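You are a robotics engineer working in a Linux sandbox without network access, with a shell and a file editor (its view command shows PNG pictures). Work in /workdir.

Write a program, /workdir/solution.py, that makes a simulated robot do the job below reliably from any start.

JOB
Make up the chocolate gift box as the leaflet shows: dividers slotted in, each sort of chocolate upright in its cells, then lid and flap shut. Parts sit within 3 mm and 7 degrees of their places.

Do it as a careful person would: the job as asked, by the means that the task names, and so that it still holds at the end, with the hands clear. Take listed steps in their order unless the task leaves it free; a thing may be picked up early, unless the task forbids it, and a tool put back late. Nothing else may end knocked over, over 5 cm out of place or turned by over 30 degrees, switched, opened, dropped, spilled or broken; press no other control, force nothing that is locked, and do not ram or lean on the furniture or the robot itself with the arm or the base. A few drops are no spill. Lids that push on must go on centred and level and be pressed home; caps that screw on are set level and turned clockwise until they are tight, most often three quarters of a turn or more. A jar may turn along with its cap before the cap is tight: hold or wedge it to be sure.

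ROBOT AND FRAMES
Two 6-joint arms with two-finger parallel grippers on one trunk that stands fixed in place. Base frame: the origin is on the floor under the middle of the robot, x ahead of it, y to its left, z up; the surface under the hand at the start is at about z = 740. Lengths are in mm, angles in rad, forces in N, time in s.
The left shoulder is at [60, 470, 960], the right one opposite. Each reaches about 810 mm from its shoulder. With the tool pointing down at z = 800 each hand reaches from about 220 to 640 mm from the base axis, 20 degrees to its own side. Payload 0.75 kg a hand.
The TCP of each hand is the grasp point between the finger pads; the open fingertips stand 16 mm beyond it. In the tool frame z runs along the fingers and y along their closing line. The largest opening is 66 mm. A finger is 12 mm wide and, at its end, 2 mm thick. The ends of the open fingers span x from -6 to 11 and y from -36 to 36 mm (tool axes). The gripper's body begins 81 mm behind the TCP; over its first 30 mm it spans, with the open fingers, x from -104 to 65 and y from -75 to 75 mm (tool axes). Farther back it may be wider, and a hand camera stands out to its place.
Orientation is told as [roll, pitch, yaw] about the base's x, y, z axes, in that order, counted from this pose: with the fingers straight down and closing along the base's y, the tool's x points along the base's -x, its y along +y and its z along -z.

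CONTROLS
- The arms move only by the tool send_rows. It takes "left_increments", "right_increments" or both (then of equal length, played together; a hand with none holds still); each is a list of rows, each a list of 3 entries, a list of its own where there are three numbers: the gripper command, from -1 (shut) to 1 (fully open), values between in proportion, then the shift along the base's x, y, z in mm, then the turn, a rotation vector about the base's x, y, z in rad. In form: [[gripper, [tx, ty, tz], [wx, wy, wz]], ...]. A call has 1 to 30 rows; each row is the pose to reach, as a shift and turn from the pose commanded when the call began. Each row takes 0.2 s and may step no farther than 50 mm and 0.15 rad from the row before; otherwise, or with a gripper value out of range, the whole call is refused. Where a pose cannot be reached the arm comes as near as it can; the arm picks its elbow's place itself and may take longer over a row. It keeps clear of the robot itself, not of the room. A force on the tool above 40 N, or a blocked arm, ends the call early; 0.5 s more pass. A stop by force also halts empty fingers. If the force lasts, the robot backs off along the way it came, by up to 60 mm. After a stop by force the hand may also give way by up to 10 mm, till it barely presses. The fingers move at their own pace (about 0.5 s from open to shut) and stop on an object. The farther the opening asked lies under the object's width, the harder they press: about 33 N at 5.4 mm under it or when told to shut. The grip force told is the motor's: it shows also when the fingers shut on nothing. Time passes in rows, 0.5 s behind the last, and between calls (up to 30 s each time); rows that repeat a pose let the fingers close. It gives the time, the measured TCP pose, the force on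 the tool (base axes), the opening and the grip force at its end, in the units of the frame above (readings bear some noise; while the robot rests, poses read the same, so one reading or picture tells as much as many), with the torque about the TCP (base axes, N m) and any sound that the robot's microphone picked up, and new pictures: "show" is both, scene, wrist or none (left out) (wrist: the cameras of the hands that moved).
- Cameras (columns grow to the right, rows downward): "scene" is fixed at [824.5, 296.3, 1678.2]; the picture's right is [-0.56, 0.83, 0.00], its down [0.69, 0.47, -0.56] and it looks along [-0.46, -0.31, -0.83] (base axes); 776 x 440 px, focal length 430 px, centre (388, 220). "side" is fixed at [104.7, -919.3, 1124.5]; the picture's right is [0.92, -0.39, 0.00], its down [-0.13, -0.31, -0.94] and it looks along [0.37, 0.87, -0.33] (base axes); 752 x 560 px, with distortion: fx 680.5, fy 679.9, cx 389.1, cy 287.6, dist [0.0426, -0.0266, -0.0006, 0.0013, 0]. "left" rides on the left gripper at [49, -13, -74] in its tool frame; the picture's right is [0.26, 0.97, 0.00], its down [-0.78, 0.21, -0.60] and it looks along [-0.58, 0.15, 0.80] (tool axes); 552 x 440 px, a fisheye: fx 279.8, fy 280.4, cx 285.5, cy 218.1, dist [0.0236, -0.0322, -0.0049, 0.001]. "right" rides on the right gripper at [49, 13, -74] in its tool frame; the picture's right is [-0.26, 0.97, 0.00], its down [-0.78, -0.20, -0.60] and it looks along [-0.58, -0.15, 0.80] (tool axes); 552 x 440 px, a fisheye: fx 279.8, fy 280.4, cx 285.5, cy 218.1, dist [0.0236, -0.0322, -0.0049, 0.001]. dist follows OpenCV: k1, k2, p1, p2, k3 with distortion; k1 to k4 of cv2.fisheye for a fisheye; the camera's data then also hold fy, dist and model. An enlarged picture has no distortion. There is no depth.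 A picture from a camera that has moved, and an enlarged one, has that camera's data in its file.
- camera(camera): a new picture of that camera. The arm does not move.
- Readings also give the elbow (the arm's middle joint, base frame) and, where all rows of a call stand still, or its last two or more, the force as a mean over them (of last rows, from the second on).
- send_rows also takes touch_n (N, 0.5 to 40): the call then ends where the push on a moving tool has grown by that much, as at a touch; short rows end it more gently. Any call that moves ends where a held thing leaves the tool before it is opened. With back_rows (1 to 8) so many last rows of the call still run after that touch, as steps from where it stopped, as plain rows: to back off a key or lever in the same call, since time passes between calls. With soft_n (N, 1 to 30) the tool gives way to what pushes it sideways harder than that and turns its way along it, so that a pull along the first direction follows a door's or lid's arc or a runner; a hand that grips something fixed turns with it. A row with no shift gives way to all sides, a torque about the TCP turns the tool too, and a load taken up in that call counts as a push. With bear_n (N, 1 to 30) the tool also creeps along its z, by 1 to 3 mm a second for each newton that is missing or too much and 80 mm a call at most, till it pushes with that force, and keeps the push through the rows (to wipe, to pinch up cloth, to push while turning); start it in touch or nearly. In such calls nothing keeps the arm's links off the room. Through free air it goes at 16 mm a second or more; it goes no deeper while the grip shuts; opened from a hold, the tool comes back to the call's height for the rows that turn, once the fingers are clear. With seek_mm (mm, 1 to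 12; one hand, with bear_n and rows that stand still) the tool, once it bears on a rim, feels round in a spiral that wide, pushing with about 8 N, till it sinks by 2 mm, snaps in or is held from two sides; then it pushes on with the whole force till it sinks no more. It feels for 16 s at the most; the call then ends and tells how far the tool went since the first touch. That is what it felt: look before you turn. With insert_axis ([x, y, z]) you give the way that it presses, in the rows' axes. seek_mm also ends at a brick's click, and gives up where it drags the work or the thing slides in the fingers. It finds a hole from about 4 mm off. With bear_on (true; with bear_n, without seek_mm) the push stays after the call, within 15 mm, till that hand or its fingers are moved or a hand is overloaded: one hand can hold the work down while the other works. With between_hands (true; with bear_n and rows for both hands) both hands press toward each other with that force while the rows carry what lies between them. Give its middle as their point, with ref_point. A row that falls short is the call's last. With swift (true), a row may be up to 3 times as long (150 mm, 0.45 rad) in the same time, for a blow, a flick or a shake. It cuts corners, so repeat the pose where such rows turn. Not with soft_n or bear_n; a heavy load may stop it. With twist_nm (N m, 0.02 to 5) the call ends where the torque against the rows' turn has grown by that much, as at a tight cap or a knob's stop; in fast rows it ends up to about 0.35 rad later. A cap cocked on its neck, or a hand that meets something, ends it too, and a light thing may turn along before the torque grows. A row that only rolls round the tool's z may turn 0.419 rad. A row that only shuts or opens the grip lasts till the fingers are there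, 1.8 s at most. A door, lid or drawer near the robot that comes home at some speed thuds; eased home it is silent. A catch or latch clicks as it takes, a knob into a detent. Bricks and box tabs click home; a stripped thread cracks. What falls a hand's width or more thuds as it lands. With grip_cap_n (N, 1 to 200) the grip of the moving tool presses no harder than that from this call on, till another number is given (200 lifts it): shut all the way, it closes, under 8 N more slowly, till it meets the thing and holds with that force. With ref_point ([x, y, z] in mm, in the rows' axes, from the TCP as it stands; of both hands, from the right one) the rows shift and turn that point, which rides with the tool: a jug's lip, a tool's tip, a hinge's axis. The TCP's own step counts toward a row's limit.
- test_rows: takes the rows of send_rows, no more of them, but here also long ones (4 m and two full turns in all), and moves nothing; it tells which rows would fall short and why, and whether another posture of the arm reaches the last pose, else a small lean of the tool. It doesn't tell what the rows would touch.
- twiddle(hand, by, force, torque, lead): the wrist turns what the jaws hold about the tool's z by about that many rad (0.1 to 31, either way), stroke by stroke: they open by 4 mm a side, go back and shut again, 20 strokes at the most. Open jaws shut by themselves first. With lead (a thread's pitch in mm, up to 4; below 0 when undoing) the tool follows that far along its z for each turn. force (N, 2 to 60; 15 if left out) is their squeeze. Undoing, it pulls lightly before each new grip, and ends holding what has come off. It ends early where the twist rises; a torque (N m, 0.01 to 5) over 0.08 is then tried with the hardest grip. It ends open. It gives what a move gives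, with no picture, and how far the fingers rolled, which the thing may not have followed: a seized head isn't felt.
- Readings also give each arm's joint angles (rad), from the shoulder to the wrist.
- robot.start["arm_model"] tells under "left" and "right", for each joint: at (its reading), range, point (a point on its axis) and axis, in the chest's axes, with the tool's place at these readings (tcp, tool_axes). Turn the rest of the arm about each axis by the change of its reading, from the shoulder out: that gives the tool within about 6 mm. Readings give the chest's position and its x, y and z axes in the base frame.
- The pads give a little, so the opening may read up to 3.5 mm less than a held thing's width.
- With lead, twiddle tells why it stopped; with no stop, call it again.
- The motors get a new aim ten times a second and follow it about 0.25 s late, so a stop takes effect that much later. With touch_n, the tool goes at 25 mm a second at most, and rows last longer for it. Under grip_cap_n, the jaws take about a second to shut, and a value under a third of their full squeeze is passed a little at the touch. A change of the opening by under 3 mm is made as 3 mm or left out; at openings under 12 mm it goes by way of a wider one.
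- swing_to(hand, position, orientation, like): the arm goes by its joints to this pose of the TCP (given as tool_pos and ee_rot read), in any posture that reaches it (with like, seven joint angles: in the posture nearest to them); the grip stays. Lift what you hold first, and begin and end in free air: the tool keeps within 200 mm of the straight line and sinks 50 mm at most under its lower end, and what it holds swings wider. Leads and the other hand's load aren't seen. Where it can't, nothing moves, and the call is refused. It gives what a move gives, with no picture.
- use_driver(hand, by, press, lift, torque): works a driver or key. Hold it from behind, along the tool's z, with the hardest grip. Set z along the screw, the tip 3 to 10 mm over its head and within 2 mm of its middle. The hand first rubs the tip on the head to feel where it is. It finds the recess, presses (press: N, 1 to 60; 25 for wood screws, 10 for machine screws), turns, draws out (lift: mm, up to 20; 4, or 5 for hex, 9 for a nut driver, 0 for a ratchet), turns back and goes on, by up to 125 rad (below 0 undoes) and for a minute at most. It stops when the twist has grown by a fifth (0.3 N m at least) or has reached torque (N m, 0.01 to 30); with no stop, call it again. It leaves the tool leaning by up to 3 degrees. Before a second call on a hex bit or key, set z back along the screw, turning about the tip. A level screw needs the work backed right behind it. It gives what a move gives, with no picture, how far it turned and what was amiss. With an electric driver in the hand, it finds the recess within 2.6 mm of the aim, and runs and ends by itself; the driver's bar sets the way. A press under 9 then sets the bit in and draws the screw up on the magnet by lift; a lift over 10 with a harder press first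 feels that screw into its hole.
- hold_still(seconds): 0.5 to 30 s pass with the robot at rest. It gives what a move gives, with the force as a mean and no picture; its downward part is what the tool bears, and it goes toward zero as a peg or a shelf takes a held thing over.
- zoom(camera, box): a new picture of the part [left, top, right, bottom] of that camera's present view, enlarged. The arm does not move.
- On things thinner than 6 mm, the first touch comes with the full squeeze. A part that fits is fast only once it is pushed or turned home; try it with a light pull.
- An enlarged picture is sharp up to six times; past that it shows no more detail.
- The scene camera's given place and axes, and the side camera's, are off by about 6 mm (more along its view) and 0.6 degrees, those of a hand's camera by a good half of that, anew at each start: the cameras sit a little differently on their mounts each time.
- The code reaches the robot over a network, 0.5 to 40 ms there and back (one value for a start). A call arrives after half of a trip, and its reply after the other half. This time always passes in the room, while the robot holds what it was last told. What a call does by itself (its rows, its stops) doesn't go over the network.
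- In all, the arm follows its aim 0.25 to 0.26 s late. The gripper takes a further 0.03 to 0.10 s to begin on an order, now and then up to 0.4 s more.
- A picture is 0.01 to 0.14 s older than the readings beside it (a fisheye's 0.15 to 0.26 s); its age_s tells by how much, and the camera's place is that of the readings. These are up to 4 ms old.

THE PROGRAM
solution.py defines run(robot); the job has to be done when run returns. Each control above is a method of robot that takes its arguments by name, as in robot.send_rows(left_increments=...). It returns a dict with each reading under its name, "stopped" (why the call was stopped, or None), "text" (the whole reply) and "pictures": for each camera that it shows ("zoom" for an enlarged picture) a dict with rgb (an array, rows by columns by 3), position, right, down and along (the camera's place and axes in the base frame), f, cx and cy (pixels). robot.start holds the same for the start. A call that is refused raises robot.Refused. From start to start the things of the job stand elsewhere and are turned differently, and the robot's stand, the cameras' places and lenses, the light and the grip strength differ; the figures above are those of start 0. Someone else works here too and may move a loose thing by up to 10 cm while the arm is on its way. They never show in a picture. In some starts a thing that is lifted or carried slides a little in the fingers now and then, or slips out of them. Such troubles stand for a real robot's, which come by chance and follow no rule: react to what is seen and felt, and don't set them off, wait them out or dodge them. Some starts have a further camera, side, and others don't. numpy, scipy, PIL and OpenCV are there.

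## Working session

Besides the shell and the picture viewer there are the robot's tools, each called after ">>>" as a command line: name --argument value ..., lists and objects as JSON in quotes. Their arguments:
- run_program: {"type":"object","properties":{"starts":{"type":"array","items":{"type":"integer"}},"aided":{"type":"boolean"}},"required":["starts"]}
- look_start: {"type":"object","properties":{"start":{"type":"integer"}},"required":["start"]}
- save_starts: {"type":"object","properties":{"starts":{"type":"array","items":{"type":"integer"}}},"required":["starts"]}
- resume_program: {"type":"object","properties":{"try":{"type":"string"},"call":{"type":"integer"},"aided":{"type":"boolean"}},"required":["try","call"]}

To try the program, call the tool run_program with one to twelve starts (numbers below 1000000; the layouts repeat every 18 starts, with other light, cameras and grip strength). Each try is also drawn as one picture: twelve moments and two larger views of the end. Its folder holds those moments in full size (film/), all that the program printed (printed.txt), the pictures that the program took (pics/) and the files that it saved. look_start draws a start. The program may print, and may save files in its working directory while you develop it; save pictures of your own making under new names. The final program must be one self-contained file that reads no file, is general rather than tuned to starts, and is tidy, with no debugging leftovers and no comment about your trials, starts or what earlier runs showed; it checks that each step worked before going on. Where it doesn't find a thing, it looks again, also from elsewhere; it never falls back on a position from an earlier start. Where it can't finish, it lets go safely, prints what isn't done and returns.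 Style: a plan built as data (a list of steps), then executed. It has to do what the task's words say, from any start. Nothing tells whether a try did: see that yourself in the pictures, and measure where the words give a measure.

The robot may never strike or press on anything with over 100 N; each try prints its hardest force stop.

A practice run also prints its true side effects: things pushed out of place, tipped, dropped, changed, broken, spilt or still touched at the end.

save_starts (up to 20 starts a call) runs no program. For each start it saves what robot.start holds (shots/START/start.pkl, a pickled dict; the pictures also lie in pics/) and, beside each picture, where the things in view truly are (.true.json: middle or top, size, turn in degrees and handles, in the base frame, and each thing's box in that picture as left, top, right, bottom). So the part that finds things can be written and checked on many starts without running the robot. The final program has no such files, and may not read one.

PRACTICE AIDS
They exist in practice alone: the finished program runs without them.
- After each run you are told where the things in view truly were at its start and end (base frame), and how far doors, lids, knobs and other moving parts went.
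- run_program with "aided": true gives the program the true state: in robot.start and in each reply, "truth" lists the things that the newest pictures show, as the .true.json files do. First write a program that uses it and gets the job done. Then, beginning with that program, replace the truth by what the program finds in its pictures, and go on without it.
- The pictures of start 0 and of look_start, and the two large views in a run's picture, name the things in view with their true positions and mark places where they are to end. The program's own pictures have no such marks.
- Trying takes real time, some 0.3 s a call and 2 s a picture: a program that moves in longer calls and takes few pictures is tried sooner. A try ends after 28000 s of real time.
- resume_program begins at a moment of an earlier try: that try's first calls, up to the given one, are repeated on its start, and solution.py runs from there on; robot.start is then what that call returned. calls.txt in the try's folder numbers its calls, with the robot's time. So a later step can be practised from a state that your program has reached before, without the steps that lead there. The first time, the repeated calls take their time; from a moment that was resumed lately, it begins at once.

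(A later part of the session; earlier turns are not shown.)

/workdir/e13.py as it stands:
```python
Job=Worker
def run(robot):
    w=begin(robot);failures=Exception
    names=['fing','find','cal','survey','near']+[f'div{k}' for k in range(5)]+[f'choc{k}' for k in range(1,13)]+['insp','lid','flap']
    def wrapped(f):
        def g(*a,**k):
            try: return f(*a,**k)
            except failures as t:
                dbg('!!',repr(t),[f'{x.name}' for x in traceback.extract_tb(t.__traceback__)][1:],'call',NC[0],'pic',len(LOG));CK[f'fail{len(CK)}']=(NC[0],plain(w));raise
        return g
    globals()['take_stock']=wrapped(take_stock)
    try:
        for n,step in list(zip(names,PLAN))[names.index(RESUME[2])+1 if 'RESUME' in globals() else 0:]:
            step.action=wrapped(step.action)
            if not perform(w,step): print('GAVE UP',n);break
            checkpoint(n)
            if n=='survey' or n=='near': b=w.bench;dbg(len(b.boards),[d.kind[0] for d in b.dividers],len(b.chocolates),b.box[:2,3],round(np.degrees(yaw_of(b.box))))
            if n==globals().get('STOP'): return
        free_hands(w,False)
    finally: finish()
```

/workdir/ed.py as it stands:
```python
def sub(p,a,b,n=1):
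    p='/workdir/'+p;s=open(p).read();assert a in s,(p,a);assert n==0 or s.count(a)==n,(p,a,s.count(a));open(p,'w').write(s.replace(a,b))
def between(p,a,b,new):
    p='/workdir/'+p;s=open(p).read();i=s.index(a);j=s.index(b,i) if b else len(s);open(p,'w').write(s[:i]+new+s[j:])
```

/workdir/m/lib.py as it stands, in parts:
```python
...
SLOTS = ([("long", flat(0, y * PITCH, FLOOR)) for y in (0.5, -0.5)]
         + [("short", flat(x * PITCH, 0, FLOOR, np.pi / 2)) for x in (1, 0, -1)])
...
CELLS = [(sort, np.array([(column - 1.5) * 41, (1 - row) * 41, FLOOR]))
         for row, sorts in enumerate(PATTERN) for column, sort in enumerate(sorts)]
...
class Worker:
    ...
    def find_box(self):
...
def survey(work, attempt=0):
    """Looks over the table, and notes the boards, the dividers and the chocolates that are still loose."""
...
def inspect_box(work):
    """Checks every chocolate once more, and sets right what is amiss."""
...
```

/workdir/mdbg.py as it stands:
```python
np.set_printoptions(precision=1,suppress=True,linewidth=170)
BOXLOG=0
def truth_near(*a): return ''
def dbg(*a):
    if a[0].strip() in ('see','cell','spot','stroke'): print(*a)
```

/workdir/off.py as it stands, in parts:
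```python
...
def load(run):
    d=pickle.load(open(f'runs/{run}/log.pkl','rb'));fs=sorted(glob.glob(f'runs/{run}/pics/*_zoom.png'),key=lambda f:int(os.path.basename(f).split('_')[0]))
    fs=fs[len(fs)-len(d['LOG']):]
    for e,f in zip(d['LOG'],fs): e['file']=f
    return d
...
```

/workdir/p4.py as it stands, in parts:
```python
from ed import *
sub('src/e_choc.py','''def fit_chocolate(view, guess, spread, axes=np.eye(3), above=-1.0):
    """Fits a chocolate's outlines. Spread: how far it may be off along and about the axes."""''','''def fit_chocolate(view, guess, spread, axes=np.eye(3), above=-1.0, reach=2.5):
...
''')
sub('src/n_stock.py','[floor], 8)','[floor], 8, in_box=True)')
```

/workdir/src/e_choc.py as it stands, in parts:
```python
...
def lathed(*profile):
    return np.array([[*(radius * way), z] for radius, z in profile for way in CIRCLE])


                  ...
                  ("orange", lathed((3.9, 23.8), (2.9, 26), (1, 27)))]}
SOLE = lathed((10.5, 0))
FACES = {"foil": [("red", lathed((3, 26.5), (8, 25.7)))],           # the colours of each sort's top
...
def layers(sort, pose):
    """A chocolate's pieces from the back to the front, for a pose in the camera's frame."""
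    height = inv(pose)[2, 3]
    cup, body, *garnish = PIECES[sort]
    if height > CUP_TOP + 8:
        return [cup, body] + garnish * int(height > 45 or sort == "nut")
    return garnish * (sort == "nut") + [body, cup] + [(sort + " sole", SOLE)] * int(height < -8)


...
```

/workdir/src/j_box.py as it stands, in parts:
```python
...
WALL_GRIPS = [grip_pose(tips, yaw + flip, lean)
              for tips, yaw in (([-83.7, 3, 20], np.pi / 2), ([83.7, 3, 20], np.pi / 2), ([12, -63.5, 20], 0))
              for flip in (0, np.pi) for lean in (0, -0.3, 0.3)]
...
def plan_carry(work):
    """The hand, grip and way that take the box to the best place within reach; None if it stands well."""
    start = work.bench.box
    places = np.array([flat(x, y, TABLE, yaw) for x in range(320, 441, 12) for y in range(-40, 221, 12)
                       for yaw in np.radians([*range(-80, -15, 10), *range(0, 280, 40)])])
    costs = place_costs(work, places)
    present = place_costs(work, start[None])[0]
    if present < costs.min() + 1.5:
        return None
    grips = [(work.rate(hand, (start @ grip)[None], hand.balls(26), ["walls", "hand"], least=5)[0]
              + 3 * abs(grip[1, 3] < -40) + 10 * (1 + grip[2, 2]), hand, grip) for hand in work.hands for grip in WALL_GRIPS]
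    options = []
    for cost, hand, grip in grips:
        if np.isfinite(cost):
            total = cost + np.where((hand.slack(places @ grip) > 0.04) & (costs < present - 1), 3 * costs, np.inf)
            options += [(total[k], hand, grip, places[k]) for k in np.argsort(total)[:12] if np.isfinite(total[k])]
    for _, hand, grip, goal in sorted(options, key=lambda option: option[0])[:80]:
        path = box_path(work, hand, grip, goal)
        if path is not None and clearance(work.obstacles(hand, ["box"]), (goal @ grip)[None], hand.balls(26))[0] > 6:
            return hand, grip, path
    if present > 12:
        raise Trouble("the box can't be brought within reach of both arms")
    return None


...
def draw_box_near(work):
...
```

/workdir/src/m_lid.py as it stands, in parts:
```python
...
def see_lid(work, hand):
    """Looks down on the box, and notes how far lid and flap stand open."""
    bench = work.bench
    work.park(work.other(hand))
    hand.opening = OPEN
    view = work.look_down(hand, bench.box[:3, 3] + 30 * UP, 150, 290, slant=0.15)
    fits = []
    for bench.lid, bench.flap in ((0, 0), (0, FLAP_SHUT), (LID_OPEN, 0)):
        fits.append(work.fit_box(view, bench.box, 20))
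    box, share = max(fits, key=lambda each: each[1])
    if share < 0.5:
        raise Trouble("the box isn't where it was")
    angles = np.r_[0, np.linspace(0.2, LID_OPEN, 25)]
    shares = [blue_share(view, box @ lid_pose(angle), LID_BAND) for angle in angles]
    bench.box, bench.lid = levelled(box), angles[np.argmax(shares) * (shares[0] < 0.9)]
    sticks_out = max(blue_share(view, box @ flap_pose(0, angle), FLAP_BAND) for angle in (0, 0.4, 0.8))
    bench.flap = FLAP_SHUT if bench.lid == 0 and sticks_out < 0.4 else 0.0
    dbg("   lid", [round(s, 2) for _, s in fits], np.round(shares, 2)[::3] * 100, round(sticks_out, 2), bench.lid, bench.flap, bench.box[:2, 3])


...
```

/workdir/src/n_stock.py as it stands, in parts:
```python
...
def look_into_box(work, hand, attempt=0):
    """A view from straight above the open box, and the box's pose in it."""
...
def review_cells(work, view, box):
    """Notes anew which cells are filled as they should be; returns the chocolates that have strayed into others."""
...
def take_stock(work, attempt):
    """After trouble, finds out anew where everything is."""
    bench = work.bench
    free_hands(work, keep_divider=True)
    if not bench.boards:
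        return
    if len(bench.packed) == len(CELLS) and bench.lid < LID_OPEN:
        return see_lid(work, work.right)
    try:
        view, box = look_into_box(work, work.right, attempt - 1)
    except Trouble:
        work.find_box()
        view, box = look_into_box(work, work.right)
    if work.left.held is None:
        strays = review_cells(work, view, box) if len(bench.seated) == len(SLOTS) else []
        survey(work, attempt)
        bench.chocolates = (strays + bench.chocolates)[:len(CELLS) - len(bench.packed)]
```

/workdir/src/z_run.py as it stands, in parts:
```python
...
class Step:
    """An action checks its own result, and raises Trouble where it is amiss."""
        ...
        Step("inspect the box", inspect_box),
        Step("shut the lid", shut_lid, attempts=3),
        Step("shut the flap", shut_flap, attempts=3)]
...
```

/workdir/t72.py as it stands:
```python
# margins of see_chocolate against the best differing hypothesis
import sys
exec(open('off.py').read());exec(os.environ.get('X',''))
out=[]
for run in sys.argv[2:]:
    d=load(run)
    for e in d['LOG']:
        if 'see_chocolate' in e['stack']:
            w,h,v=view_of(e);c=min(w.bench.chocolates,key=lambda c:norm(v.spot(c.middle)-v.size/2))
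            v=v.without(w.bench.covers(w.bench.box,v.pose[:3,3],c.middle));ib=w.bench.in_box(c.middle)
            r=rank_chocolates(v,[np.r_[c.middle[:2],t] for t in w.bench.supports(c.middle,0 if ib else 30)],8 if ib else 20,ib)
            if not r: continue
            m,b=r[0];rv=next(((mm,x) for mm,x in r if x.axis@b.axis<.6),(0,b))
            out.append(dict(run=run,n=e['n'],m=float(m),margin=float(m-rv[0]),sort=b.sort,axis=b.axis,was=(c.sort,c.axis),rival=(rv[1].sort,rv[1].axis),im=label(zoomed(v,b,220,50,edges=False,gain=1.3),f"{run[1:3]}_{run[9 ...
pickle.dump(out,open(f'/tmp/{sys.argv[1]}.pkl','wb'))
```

View /workdir/v/a.png

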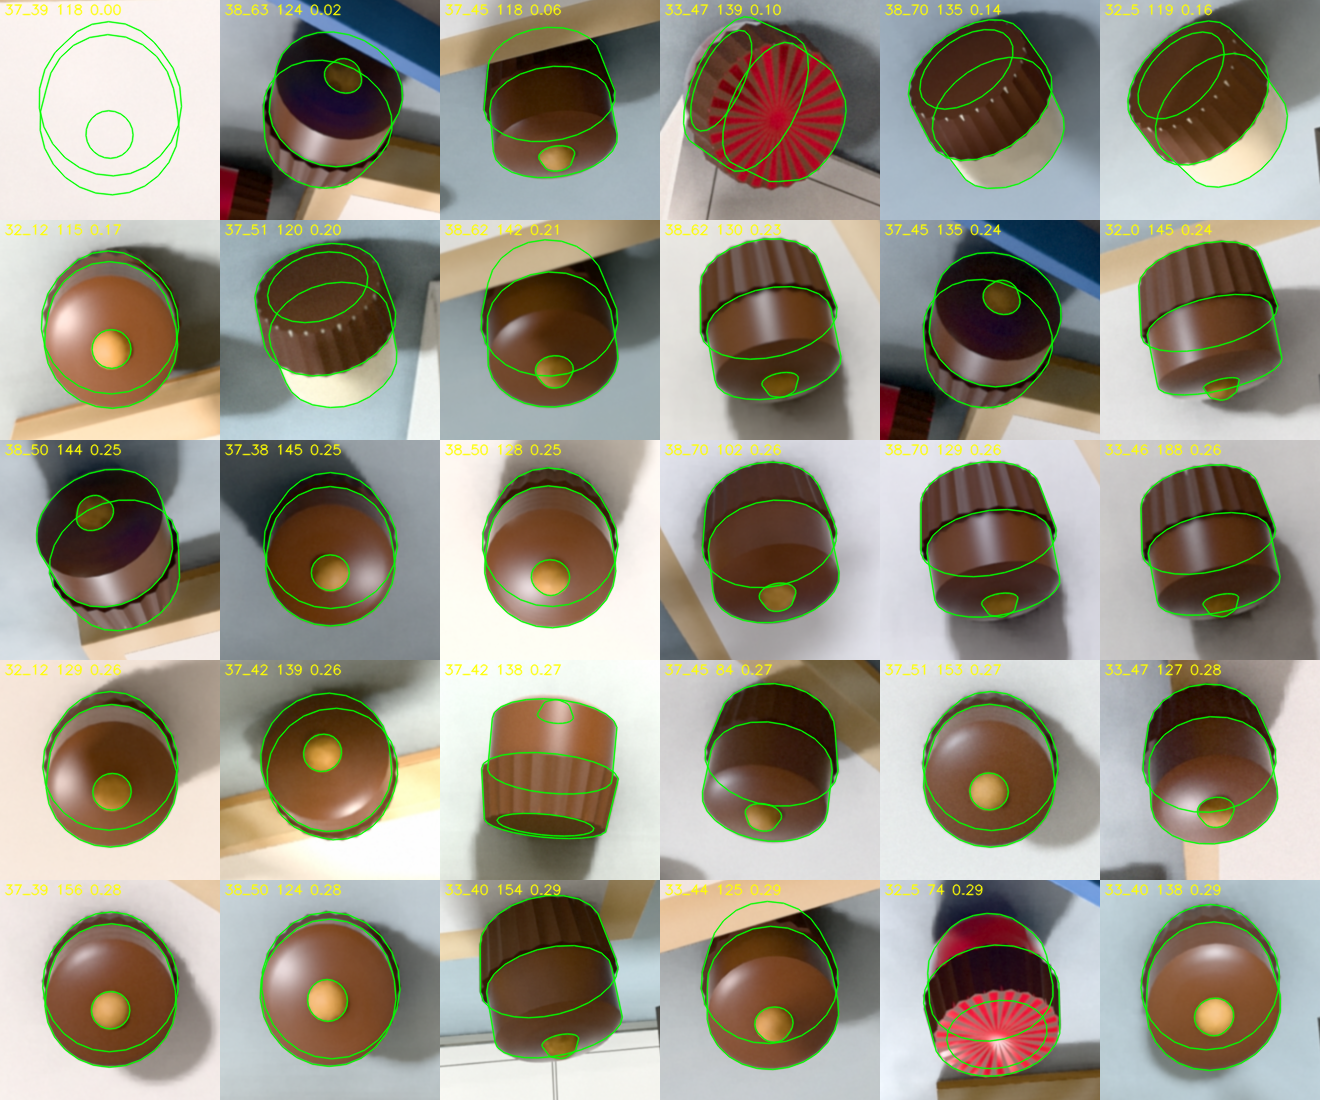

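```bash
cd /workdir && python3 - <<'E'
from ed import *
sub('src/e_choc.py','SOLE = lathed((10.5, 0))','SOLES = {"foil": lathed((13, 0)), "star": lathed((10.5, 0)), "nut": lathed((10.5, 0))}')
sub('src/e_choc.py','" sole", SOLE)','" sole", SOLES[sort])')
sub('src/m_lid.py','''    bench = work.bench
    for _ in range(3):
        if bench.lid == 0:''','''    bench = work.bench
    if len(bench.packed) < len(CELLS):
        inspect_box(work)
    for _ in range(3):
        if bench.lid == 0:''')
sub('src/z_run.py','Step("shut the lid", shut_lid, attempts=3)','Step("shut the lid", shut_lid, attempts=4)')
E
python3 t72.py a 033_start47 032_start5; python3 - <<'E'
import pickle,numpy as np
for x in pickle.load(open('/tmp/a.pkl','rb')):
    if (x['run'],x['n']) in(('033_start47',139),('033_start47',142),('032_start5',74),('032_start5',132),('032_start5',160)): print(x['n'],x['sort'],x['axis'].round(1),round(x['margin'],2),x['rival'][0],x['rival'][1].round(1))
E
cat > t84.py <<'E'
# true jumps of things between pictures while no hand holds them
import sys
exec(open('off.py').read())
for run,n,p in (('037_start38',132,(300,0)),('037_start39',118,(482,-349))):
    d=load(run);last=None
    for e in d['LOG'][:n+14]:
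        T=sorted((t['name'][:4],*t['centre'],t['tilt']) for t in e['truth'] or [] if t['name'].endswith('chocolate') and norm(np.array(t['centre'][:2])-p)<110 and t['name'][:3]=='nut')
        if T and T!=last: print(run,e['n'],e['stack'][1],T);last=T
E
python3 t84.py | cut -c1-220 | tail -32; grep -B8 "isn't where" runs/037_start38/dbg.txt | grep -v settle | cut -c1-150
```

```text
139 foil [ 0.1  0.  -1. ] 0.02 foil [0.4 0.9 0. ]
142 foil [ 0.1  0.1 -1. ] 0.52 foil [0.9 0.4 0.1]
74 foil [-0.  0. -1.] 0.29 foil [-0.1 -1.   0. ]
132 foil [ 0.1  0.1 -1. ] 0.51 nut [ 0.1  1.  -0. ]
160 foil [ 1.  0. -0.] 0.94 nut [-1.  -0.1  0.1]
037_start38 132 see_chocolate [('nut ', 247.0, 29.0, 752.0, 0)]
037_start39 0 measure_fingers [('nut ', 479.0, -350.0, 767.0, 0)]
037_start39 118 see_chocolate [('nut ', 527.0, -302.0, 767.0, 0)]
   see nut [ 460.2 -148.8  767.1] [ 0. -0.  1.] 3.1405099943740424 7.1 ('right', np.float64(0.0), 44, np.False_)
      grip right 0.0 26.4 3.9 [ 459.4 -148.8  789.1] call 450
   hold [-2.2  0.  -1.9] [0.  0.4] 1.0 1
   spot right [300.  -0. 740.] [-0.  0.  1.]
      grip right 40.4 40.3 0.0 [298.8  -3.6 773.5] call 455
!! Trouble("the nut chocolate isn't where it was") ['pack_chocolate', 'pick_chocolate', 'see_chocolate'] call 461 pic 133
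```

```bash
cd /workdir && python3 - <<'E'
from ed import *
sub('src/j_box.py','''for hand in work.hands for grip in WALL_GRIPS]''','''
             for hand, grip in product(work.hands, WALL_GRIPS) if hand.held is None]''')
sub('src/j_box.py',''', hand, grip) 
''',''', hand, grip)
''')
between('src/n_stock.py','    try:\n        view, box = look_into_box(work, work.right, attempt',None,'''    stood = bench.box
    try:
        view, box = look_into_box(work, work.right, attempt - 1)
    except Trouble:
        work.find_box()
        view, box = look_into_box(work, work.right)
    if work.left.held is None:
        strays = review_cells(work, view, box) if len(bench.seated) == len(SLOTS) else []
        survey(work, attempt)
        bench.chocolates = (strays + bench.chocolates)[:len(CELLS) - len(bench.packed)]
    if norm((bench.box - stood)[:2, 3]) > 30 and not bench.filled:
        draw_box_near(work)
''')
E
grep -H "left the tool\|not in the hand\|isn't in the hand" runs/0[23]*/dbg.txt | sed "s/the commanded pose is now the measured one//; s/Trouble//; s/runs.//; s/.dbg.txt//" | cut -c1-230; ls -d runs/0[23]* | wc -l; for r in runs/0[23]*; do grep -c '== div' $r/dbg.txt; done 2>/dev/null | paste -sd+ | bc
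```

```text
032_start0:!! ("the divider isn't in the hand as it should be") ['seat_divider', 'insert_divider', 'see_held_divider'] call 80 pic 26
032_start17:!! ('the left arm stopped: stopped in row 5 (left hand): the held thing left the tool; ') ['pack_chocolate', 'settle_cell', 'pinch_to_middle', 'f', 'grip', 'play'] call 473 pic 132
032_start17:!! ('the left arm stopped: stopped in row 7 (left hand): the held thing left the tool; ') ['pack_chocolate', 'settle_cell', 'pinch_to_middle', 'f', 'grip', 'play'] call 574 pic 154
036_start44:!! ('the right arm stopped: stopped in row 11 (right hand): the held thing left the tool; ') ['pack_chocolate', 'set_on_spot', 'travel', 'travel', 'follow', 'follow', 'play'] call 581 pic 5
037_start38:!! ('the left arm stopped: stopped in row 6 (left hand): the held thing left the tool; ') ['draw_box_near', 'carry_box', 'move', 'follow', 'follow', 'play'] call 65 pic 23
037_start45:!! ('the right arm stopped: stopped in row 7 (right hand): the held thing left the tool; ') ['pack_chocolate', 'pick_chocolate', 'move', 'follow', 'follow', 'play'] call 452 pic 123
037_start51:!! ('the right arm stopped: stopped in row 10 (right hand): the held thing left the tool; ') ['pack_chocolate', 'set_in_cell', 'travel', 'travel', 'follow', 'follow', 'play'] call 484 pic 133
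37bash: bc: command not found
```

```bash
cd /workdir && sed -n '/^def plan_carry/,/options = /p' src/j_box.py; ./mk.sh mdbg.py; F='   see\|   cell\|   spot\|   stroke\|   miss\|   share\|   hold\|   placed\|   lid\|   flap\|   boards'; V=1 timeout 560 python3 mock.py 7 | grep -v "$F" | tail -5; echo "" > r.py; ./mk.sh dev.py e13.py r.py
```

```text
def plan_carry(work):
    """The hand, grip and way that take the box to the best place within reach; None if it stands well."""
    start = work.bench.box
    places = np.array([flat(x, y, TABLE, yaw) for x in range(320, 441, 12) for y in range(-40, 221, 12)
                       for yaw in np.radians([*range(-80, -15, 10), *range(0, 280, 40)])])
    costs = place_costs(work, places)
    present = place_costs(work, start[None])[0]
    if present < costs.min() + 1.5:
        return None
    grips = [(work.rate(hand, (start @ grip)[None], hand.balls(26), ["walls", "hand"], least=5)[0]
              + 3 * abs(grip[1, 3] < -40) + 10 * (1 + grip[2, 2]), hand, grip)
             for hand, grip in product(work.hands, WALL_GRIPS) if hand.held is None]
    options = []
--- seed 7 box [380.  11.] -83
The box is made up and shut.
[mock] t 992 calls 520 box [344.  17.] -31 seated 5 chocs 12 1.3 lid 0.0 1.57 hits {'move<shut_flap<perform<run': -2.6}
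real 119
```

>>> run_program --starts '[88,54,55,61,64,65]' --aided true

```text
start 88: the program ran to its end; ended at 1478 s after 763 calls; force stops 0; side effects: none; picture: runs/039_start88/film.png
truly, at the start (base frame, mm): chocolate gift box middle [394.0, 142.0, 757.0], turned 110.0 degrees; long divider middle [537.0, 427.0, 766.0], turned -81.0 degrees; long divider middle [496.0, 420.0, 766.0], turned -81.0 degrees; short divider middle [454.0, 414.0, 766.0], turned -81.0 degrees; short divider middle [413.0, 407.0, 766.0], turned -81.0 degrees; short divider middle [371.0, 401.0, 766.0], turned -81.0 degrees; foiled chocolate middle [470.0, -132.0, 768.0], turned -94.0 degrees; star chocolate middle [604.0, -187.0, 753.0], turned -85.0 degrees; nut chocolate middle [526.0, -260.0, 767.0], turned 20.0 degrees; star chocolate middle [344.0, -69.0, 767.0], turned -137.0 degrees; nut chocolate middle [390.0, 10.0, 753.0], turned 2.0 degrees; foiled chocolate middle [464.0, -214.0, 768.0], turned -143.0 degrees; foiled chocolate middle [576.0, -261.0, 753.0], turned -5.0 degrees; nut chocolate middle [383.0, -302.0, 767.0], turned -73.0 degrees; star chocolate middle [311.0, -344.0, 753.0], turned -34.0 degrees; nut chocolate middle [563.0, -20.0, 753.0], turned 3.0 degrees
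truly, at the end (base frame, mm): chocolate gift box middle [342.0, 112.0, 757.0], turned -51.0 degrees; long divider middle [326.0, 99.0, 755.0], turned -51.0 degrees; long divider middle [358.0, 125.0, 755.0], turned -51.0 degrees; short divider middle [316.0, 144.0, 755.0], turned -141.0 degrees; short divider middle [342.0, 112.0, 755.0], turned -141.0 degrees; short divider middle [367.0, 80.0, 755.0], turned 39.0 degrees; foiled chocolate middle [335.0, 186.0, 757.0], turned 93.0 degrees; star chocolate middle [272.0, 133.0, 756.0], turned 24.0 degrees; nut chocolate middle [303.0, 161.0, 756.0], turned 29.0 degrees; star chocolate middle [361.0, 154.0, 756.0], turned -68.0 degrees; nut chocolate middle [380.0, 65.0, 756.0], turned 88.0 degrees; foiled chocolate middle [330.0, 129.0, 757.0], turned -73.0 degrees; foiled chocolate middle [353.0, 96.0, 757.0], turned 79.0 degrees; nut chocolate middle [387.0, 123.0, 756.0], turned -95.0 degrees; star chocolate middle [323.0, 72.0, 756.0], turned -4.0 degrees; nut chocolate middle [297.0, 103.0, 756.0], turned 46.0 degrees

start 54: the program ran to its end; ended at 1253 s after 625 calls; force stops 0; side effects: none; picture: runs/039_start54/film.png
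truly, at the start (base frame, mm): chocolate gift box middle [475.0, 34.0, 757.0], turned -80.0 degrees; long divider middle [532.0, 323.0, 766.0], turned -93.0 degrees; long divider middle [491.0, 326.0, 766.0], turned -93.0 degrees; short divider middle [449.0, 328.0, 766.0], turned -93.0 degrees; short divider middle [407.0, 330.0, 766.0], turned -93.0 degrees; short divider middle [365.0, 332.0, 766.0], turned -93.0 degrees; foiled chocolate middle [636.0, -387.0, 753.0], turned -88.0 degrees; star chocolate middle [476.0, -288.0, 767.0], turned 47.0 degrees; nut chocolate middle [491.0, -343.0, 767.0], turned 0.0 degrees; star chocolate middle [287.0, -111.0, 752.0], turned 23.0 degrees; nut chocolate middle [426.0, -252.0, 767.0], turned -105.0 degrees; foiled chocolate middle [310.0, -347.0, 753.0], turned 58.0 degrees; foiled chocolate middle [296.0, -467.0, 753.0], turned 146.0 degrees; nut chocolate middle [575.0, -321.0, 752.0], turned 78.0 degrees; star chocolate middle [382.0, -315.0, 767.0], turned 129.0 degrees; nut chocolate middle [278.0, -242.0, 752.0], turned -123.0 degrees
truly, at the end (base frame, mm): chocolate gift box middle [351.0, 19.0, 757.0], turned -29.0 degrees; long divider middle [341.0, 1.0, 755.0], turned -29.0 degrees; long divider middle [361.0, 37.0, 755.0], turned -29.0 degrees; short divider middle [316.0, 38.0, 755.0], turned -119.0 degrees; short divider middle [351.0, 19.0, 755.0], turned -119.0 degrees; short divider middle [386.0, -1.0, 755.0], turned -119.0 degrees; foiled chocolate middle [384.0, -46.0, 757.0], turned 38.0 degrees; star chocolate middle [424.0, 25.0, 756.0], turned -42.0 degrees; nut chocolate middle [297.0, 49.0, 756.0], turned 1.0 degrees; star chocolate middle [349.0, -27.0, 756.0], turned -67.0 degrees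; nut chocolate middle [389.0, 46.0, 756.0], turned -45.0 degrees; foiled chocolate middle [316.0, 85.0, 757.0], turned 14.0 degrees; foiled chocolate middle [367.0, 9.0, 757.0], turned -101.0 degrees; nut chocolate middle [313.0, -6.0, 756.0], turned 5.0 degrees; star chocolate middle [277.0, 12.0, 756.0], turned 131.0 degrees; nut chocolate middle [405.0, -10.0, 756.0], turned -28.0 degrees

start 55: the program ran to its end; ended at 1248 s after 613 calls; force stops 0; side effects: none; picture: runs/039_start55/film.png
truly, at the start (base frame, mm): chocolate gift box middle [395.0, 68.0, 757.0], turned 39.0 degrees; long divider middle [489.0, 336.0, 766.0], turned -87.0 degrees; long divider middle [447.0, 334.0, 766.0], turned -87.0 degrees; short divider middle [405.0, 331.0, 766.0], turned -87.0 degrees; short divider middle [363.0, 329.0, 766.0], turned -87.0 degrees; short divider middle [321.0, 326.0, 766.0], turned -87.0 degrees; foiled chocolate middle [469.0, -172.0, 768.0], turned -134.0 degrees; star chocolate middle [291.0, -282.0, 767.0], turned -54.0 degrees; nut chocolate middle [250.0, -331.0, 752.0], turned -154.0 degrees; star chocolate middle [324.0, -105.0, 767.0], turned -47.0 degrees; nut chocolate middle [436.0, -376.0, 753.0], turned 179.0 degrees; foiled chocolate middle [388.0, -277.0, 768.0], turned -32.0 degrees; foiled chocolate middle [294.0, -334.0, 768.0], turned -4.0 degrees; nut chocolate middle [443.0, -249.0, 767.0], turned -56.0 degrees; star chocolate middle [509.0, -328.0, 767.0], turned 39.0 degrees; nut chocolate middle [266.0, -160.0, 753.0], turned 89.0 degrees
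truly, at the end (base frame, mm): chocolate gift box middle [326.0, 71.0, 757.0], turned -27.0 degrees; long divider middle [318.0, 53.0, 755.0], turned -27.0 degrees; long divider middle [335.0, 89.0, 755.0], turned -27.0 degrees; short divider middle [290.0, 89.0, 755.0], turned 63.0 degrees; short divider middle [327.0, 71.0, 755.0], turned 63.0 degrees; short divider middle [363.0, 52.0, 755.0], turned 63.0 degrees; foiled chocolate middle [307.0, 80.0, 757.0], turned -117.0 degrees; star chocolate middle [401.0, 81.0, 756.0], turned 38.0 degrees; nut chocolate middle [272.0, 97.0, 756.0], turned 163.0 degrees; star chocolate middle [328.0, 117.0, 756.0], turned 45.0 degrees; nut chocolate middle [290.0, 43.0, 756.0], turned -30.0 degrees; foiled chocolate middle [344.0, 62.0, 757.0], turned -76.0 degrees; foiled chocolate middle [363.0, 8.0, 757.0], turned 75.0 degrees; nut chocolate middle [362.0, 97.0, 756.0], turned -100.0 degrees; star chocolate middle [253.0, 61.0, 756.0], turned -49.0 degrees; nut chocolate middle [381.0, 43.0, 756.0], turned 89.0 degrees

start 61: the program ran to its end; ended at 1387 s after 672 calls; force stops 0; side effects: none; picture: runs/039_start61/film.png
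truly, at the start (base frame, mm): chocolate gift box middle [411.0, 27.0, 757.0], turned -92.0 degrees; long divider middle [539.0, 335.0, 766.0], turned -66.0 degrees; long divider middle [501.0, 318.0, 766.0], turned -66.0 degrees; short divider middle [463.0, 301.0, 766.0], turned -66.0 degrees; short divider middle [424.0, 284.0, 766.0], turned -66.0 degrees; short divider middle [386.0, 267.0, 766.0], turned -66.0 degrees; foiled chocolate middle [531.0, -444.0, 754.0], turned 176.0 degrees; star chocolate middle [366.0, -371.0, 767.0], turned 128.0 degrees; nut chocolate middle [355.0, -286.0, 767.0], turned -92.0 degrees; star chocolate middle [488.0, -63.0, 752.0], turned -157.0 degrees; nut chocolate middle [559.0, -180.0, 767.0], turned 143.0 degrees; foiled chocolate middle [314.0, -336.0, 753.0], turned 82.0 degrees; foiled chocolate middle [596.0, -358.0, 753.0], turned -90.0 degrees; nut chocolate middle [520.0, -357.0, 767.0], turned 107.0 degrees; star chocolate middle [458.0, -298.0, 767.0], turned -93.0 degrees; nut chocolate middle [413.0, -217.0, 767.0], turned -102.0 degrees
truly, at the end (base frame, mm): chocolate gift box middle [346.0, 13.0, 757.0], turned -30.0 degrees; long divider middle [336.0, -4.0, 755.0], turned -30.0 degrees; long divider middle [356.0, 30.0, 755.0], turned -30.0 degrees; short divider middle [311.0, 33.0, 755.0], turned -120.0 degrees; short divider middle [381.0, -7.0, 755.0], turned -120.0 degrees; short divider middle [346.0, 13.0, 755.0], turned 60.0 degrees; foiled chocolate middle [379.0, -53.0, 757.0], turned 41.0 degrees; star chocolate middle [421.0, 19.0, 756.0], turned 39.0 degrees; nut chocolate middle [399.0, -18.0, 756.0], turned -92.0 degrees; star chocolate middle [343.0, -33.0, 756.0], turned 55.0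 degrees; nut chocolate middle [293.0, 43.0, 756.0], turned 99.0 degrees; foiled chocolate middle [328.0, 24.0, 757.0], turned 158.0 degrees; foiled chocolate middle [364.0, 2.0, 757.0], turned 4.0 degrees; nut chocolate middle [308.0, -12.0, 756.0], turned 93.0 degrees; star chocolate middle [349.0, 60.0, 756.0], turned -2.0 degrees; nut chocolate middle [386.0, 38.0, 756.0], turned -41.0 degrees
pack chocolate 12: the right arm stopped: stopped in row 11 (right hand): the held thing left the tool; the commanded pose is now the measured one

start 64: the program ran to its end; ended at 1257 s after 647 calls; force stops 0; side effects: none; picture: runs/039_start64/film.png
truly, at the start (base frame, mm): chocolate gift box middle [432.0, 30.0, 757.0], turned 27.0 degrees; long divider middle [543.0, 342.0, 766.0], turned -89.0 degrees; long divider middle [501.0, 341.0, 766.0], turned -89.0 degrees; short divider middle [459.0, 340.0, 766.0], turned -89.0 degrees; short divider middle [417.0, 340.0, 766.0], turned -89.0 degrees; short divider middle [375.0, 339.0, 766.0], turned -89.0 degrees; foiled chocolate middle [508.0, -224.0, 768.0], turned 177.0 degrees; star chocolate middle [533.0, -324.0, 767.0], turned -126.0 degrees; nut chocolate middle [345.0, -296.0, 767.0], turned 11.0 degrees; star chocolate middle [392.0, -144.0, 767.0], turned -89.0 degrees; nut chocolate middle [442.0, -178.0, 767.0], turned 42.0 degrees; foiled chocolate middle [386.0, -392.0, 768.0], turned 56.0 degrees; foiled chocolate middle [483.0, -372.0, 768.0], turned -180.0 degrees; nut chocolate middle [593.0, -279.0, 753.0], turned -94.0 degrees; star chocolate middle [292.0, -288.0, 752.0], turned -83.0 degrees; nut chocolate middle [604.0, -155.0, 753.0], turned 89.0 degrees
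truly, at the end (base frame, mm): chocolate gift box middle [358.0, 17.0, 757.0], turned -30.0 degrees; long divider middle [348.0, -1.0, 755.0], turned -30.0 degrees; long divider middle [368.0, 34.0, 755.0], turned -30.0 degrees; short divider middle [323.0, 37.0, 755.0], turned -120.0 degrees; short divider middle [358.0, 17.0, 755.0], turned -120.0 degrees; short divider middle [393.0, -3.0, 755.0], turned -120.0 degrees; foiled chocolate middle [340.0, 26.0, 757.0], turned 88.0 degrees; star chocolate middle [355.0, -28.0, 756.0], turned -126.0 degrees; nut chocolate middle [304.0, 46.0, 756.0], turned 101.0 degrees; star chocolate middle [359.0, 63.0, 756.0], turned 62.0 degrees; nut chocolate middle [396.0, 42.0, 756.0], turned -48.0 degrees; foiled chocolate middle [375.0, 6.0, 757.0], turned -32.0 degrees; foiled chocolate middle [392.0, -50.0, 757.0], turned 91.0 degrees; nut chocolate middle [320.0, -9.0, 756.0], turned -155.0 degrees; star chocolate middle [283.0, 12.0, 756.0], turned -83.0 degrees; nut chocolate middle [410.0, -14.0, 756.0], turned 113.0 degrees

start 65: the program ran to its end; ended at 1452 s after 722 calls; force stops 0; side effects: none; picture: runs/039_start65/film.png
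truly, at the start (base frame, mm): chocolate gift box middle [411.0, 86.0, 757.0], turned 77.0 degrees; long divider middle [542.0, 342.0, 766.0], turned -96.0 degrees; long divider middle [500.0, 347.0, 766.0], turned -96.0 degrees; short divider middle [458.0, 351.0, 766.0], turned -96.0 degrees; short divider middle [417.0, 356.0, 766.0], turned -96.0 degrees; short divider middle [375.0, 360.0, 766.0], turned -96.0 degrees; foiled chocolate middle [450.0, -189.0, 768.0], turned -90.0 degrees; star chocolate middle [534.0, -235.0, 767.0], turned -178.0 degrees; nut chocolate middle [315.0, -276.0, 753.0], turned -88.0 degrees; star chocolate middle [618.0, -84.0, 752.0], turned 46.0 degrees; nut chocolate middle [495.0, -138.0, 767.0], turned 126.0 degrees; foiled chocolate middle [559.0, -308.0, 768.0], turned 162.0 degrees; foiled chocolate middle [582.0, -252.0, 753.0], turned -74.0 degrees; nut chocolate middle [305.0, -329.0, 753.0], turned 91.0 degrees; star chocolate middle [379.0, -306.0, 767.0], turned -10.0 degrees; nut chocolate middle [347.0, -182.0, 767.0], turned -21.0 degrees
truly, at the end (base frame, mm): chocolate gift box middle [349.0, 51.0, 757.0], turned -32.0 degrees; long divider middle [338.0, 33.0, 755.0], turned -32.0 degrees; long divider middle [360.0, 68.0, 755.0], turned -32.0 degrees; short divider middle [315.0, 72.0, 755.0], turned -122.0 degrees; short divider middle [349.0, 50.0, 755.0], turned -122.0 degrees; short divider middle [383.0, 29.0, 755.0], turned 58.0 degrees; foiled chocolate middle [319.0, 118.0, 757.0], turned -105.0 degrees; star chocolate middle [353.0, 97.0, 756.0], turned -149.0 degrees; nut chocolate middle [401.0, 17.0, 756.0], turned 55.0 degrees; star chocolate middle [274.0, 48.0, 756.0], turned -160.0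 degrees; nut chocolate middle [297.0, 83.0, 756.0], turned -159.0 degrees; foiled chocolate middle [367.0, 40.0, 757.0], turned 71.0 degrees; foiled chocolate middle [332.0, 62.0, 757.0], turned 1.0 degrees; nut chocolate middle [310.0, 27.0, 756.0], turned -119.0 degrees; star chocolate middle [423.0, 52.0, 756.0], turned -40.0 degrees; nut chocolate middle [389.0, 75.0, 756.0], turned 69.0 degrees
pack chocolate 12: no loose chocolate is in sight
```

```bash
cd /workdir; for s in 88 54 55 61 64 65; do python3 t36.py 039_start$s 2>&1 | tail -1 | cut -c1-200; grep '!!\|heard' runs/039_start$s/dbg.txt | cut -c1-260; done; grep -A3 '== cal' runs/039_start65/dbg.txt | cut -c1-200;  grep -A12 '== survey' runs/039_start65/dbg.txt | grep -v 'settle\|grip' | cut -c1-200; cat t36.py
```

```text
039_start88 180 ['see_lid', 'shut_flap'] 5 10 [341.8 112. ] -51.0 mean [-0.5  0.4] worst 1.7
    1430.1 heard: thud
    1463.1 heard: click
039_start54 157 ['see_lid', 'shut_flap'] 5 10 [351.   18.8] -29.0 mean [-0.6  0.1] worst 1.9
    1204.6 heard: thud
    1238.4 heard: click
039_start55 148 ['see_lid', 'shut_flap'] 5 10 [326.5  70.8] -27.0 mean [-0.  -0.1] worst 1.9
    1197.0 heard: thud
    1232.5 heard: click
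039_start61 168 ['see_lid', 'shut_flap'] 5 10 [346.  13.] -30.0 mean [0.2 0.3] worst 1.8
!! Trouble('the right arm stopped: stopped in row 11 (right hand): the held thing left the tool; the commanded pose is now the measured one') ['pack_chocolate', 'set_in_cell', 'travel', 'travel', 'follow', 'follow', 'play'] call 588 pic 146
    1339.6 heard: thud
    1373.0 heard: click
039_start64 153 ['see_lid', 'shut_flap'] 5 10 [358.   16.8] -30.0 mean [-0.3 -0.5] worst 1.8
    1209.7 heard: thud
    1243.2 heard: click
039_start65 176 ['see_lid', 'shut_flap'] 5 10 [349.   50.5] -32.0 mean [0.  0.1] worst 1.2
!! Trouble('no loose chocolate is in sight') ['pack_chocolate'] call 612 pic 152
    1401.1 heard: thud
    1436.3 heard: click
== cal call 31 pic 11 t 73.7 real 49 cpu 2
   boards [(np.float64(0.64), array([ 451., -216.]), 0), (np.float64(0.77), array([457., 352.]), -4)]
== survey call 55 pic 22 t 131.8 real 113 cpu 15
2 ['l', 'l', 's', 's', 's'] 11 [411.1  86.3] 79
== survey call 55 pic 22 t 131.8 real 113 cpu 15
2 ['l', 'l', 's', 's', 's'] 11 [411.1  86.3] 79
== near call 72 pic 24 t 188.2 real 153 cpu 16
2 ['l', 'l', 's', 's', 's'] 11 [342.6  51.3] -30
# python3 t36.py RUN.. : true offsets (mean, worst) from inspection to the end
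import sys,pickle,numpy as np
for run in sys.argv[1:]:
    d=pickle.load(open(f'runs/{run}/log.pkl','rb'));k=([e['n'] for e in d['LOG'] if 'inspect_box' in e['stack']] or [9999])[-1]
    for e in d['LOG'][k:]:
        T=e['truth'];b=[t for t in T if 'box' in t['name']][0];D=[t['centre'][:2] for t in T if 'divider' in t['name']];C=np.array([t['centre'][:2] for t in T if t['name'].endswith('chocolate')])
        if len(C)<3: continue
        mid=np.mean(D+[b['centre'][:2]],0) if len(D)==5 else np.array(b['centre'][:2])
        a=np.radians(b.get('yaw',b.get('turn')));R=np.array([[np.cos(a),-np.sin(a)],[np.sin(a),np.cos(a)]]);p=(C-mid)@R;o=p-(np.round(p/41-[.5,0])+[.5,0])*41
        print(run,e['n'],e['stack'][2:4],len(D),len(C),mid.round(1),b.get('yaw',b.get('turn')),'mean',o.mean(0).round(1),'worst',np.hypot(*o.T).max().round(1))
```

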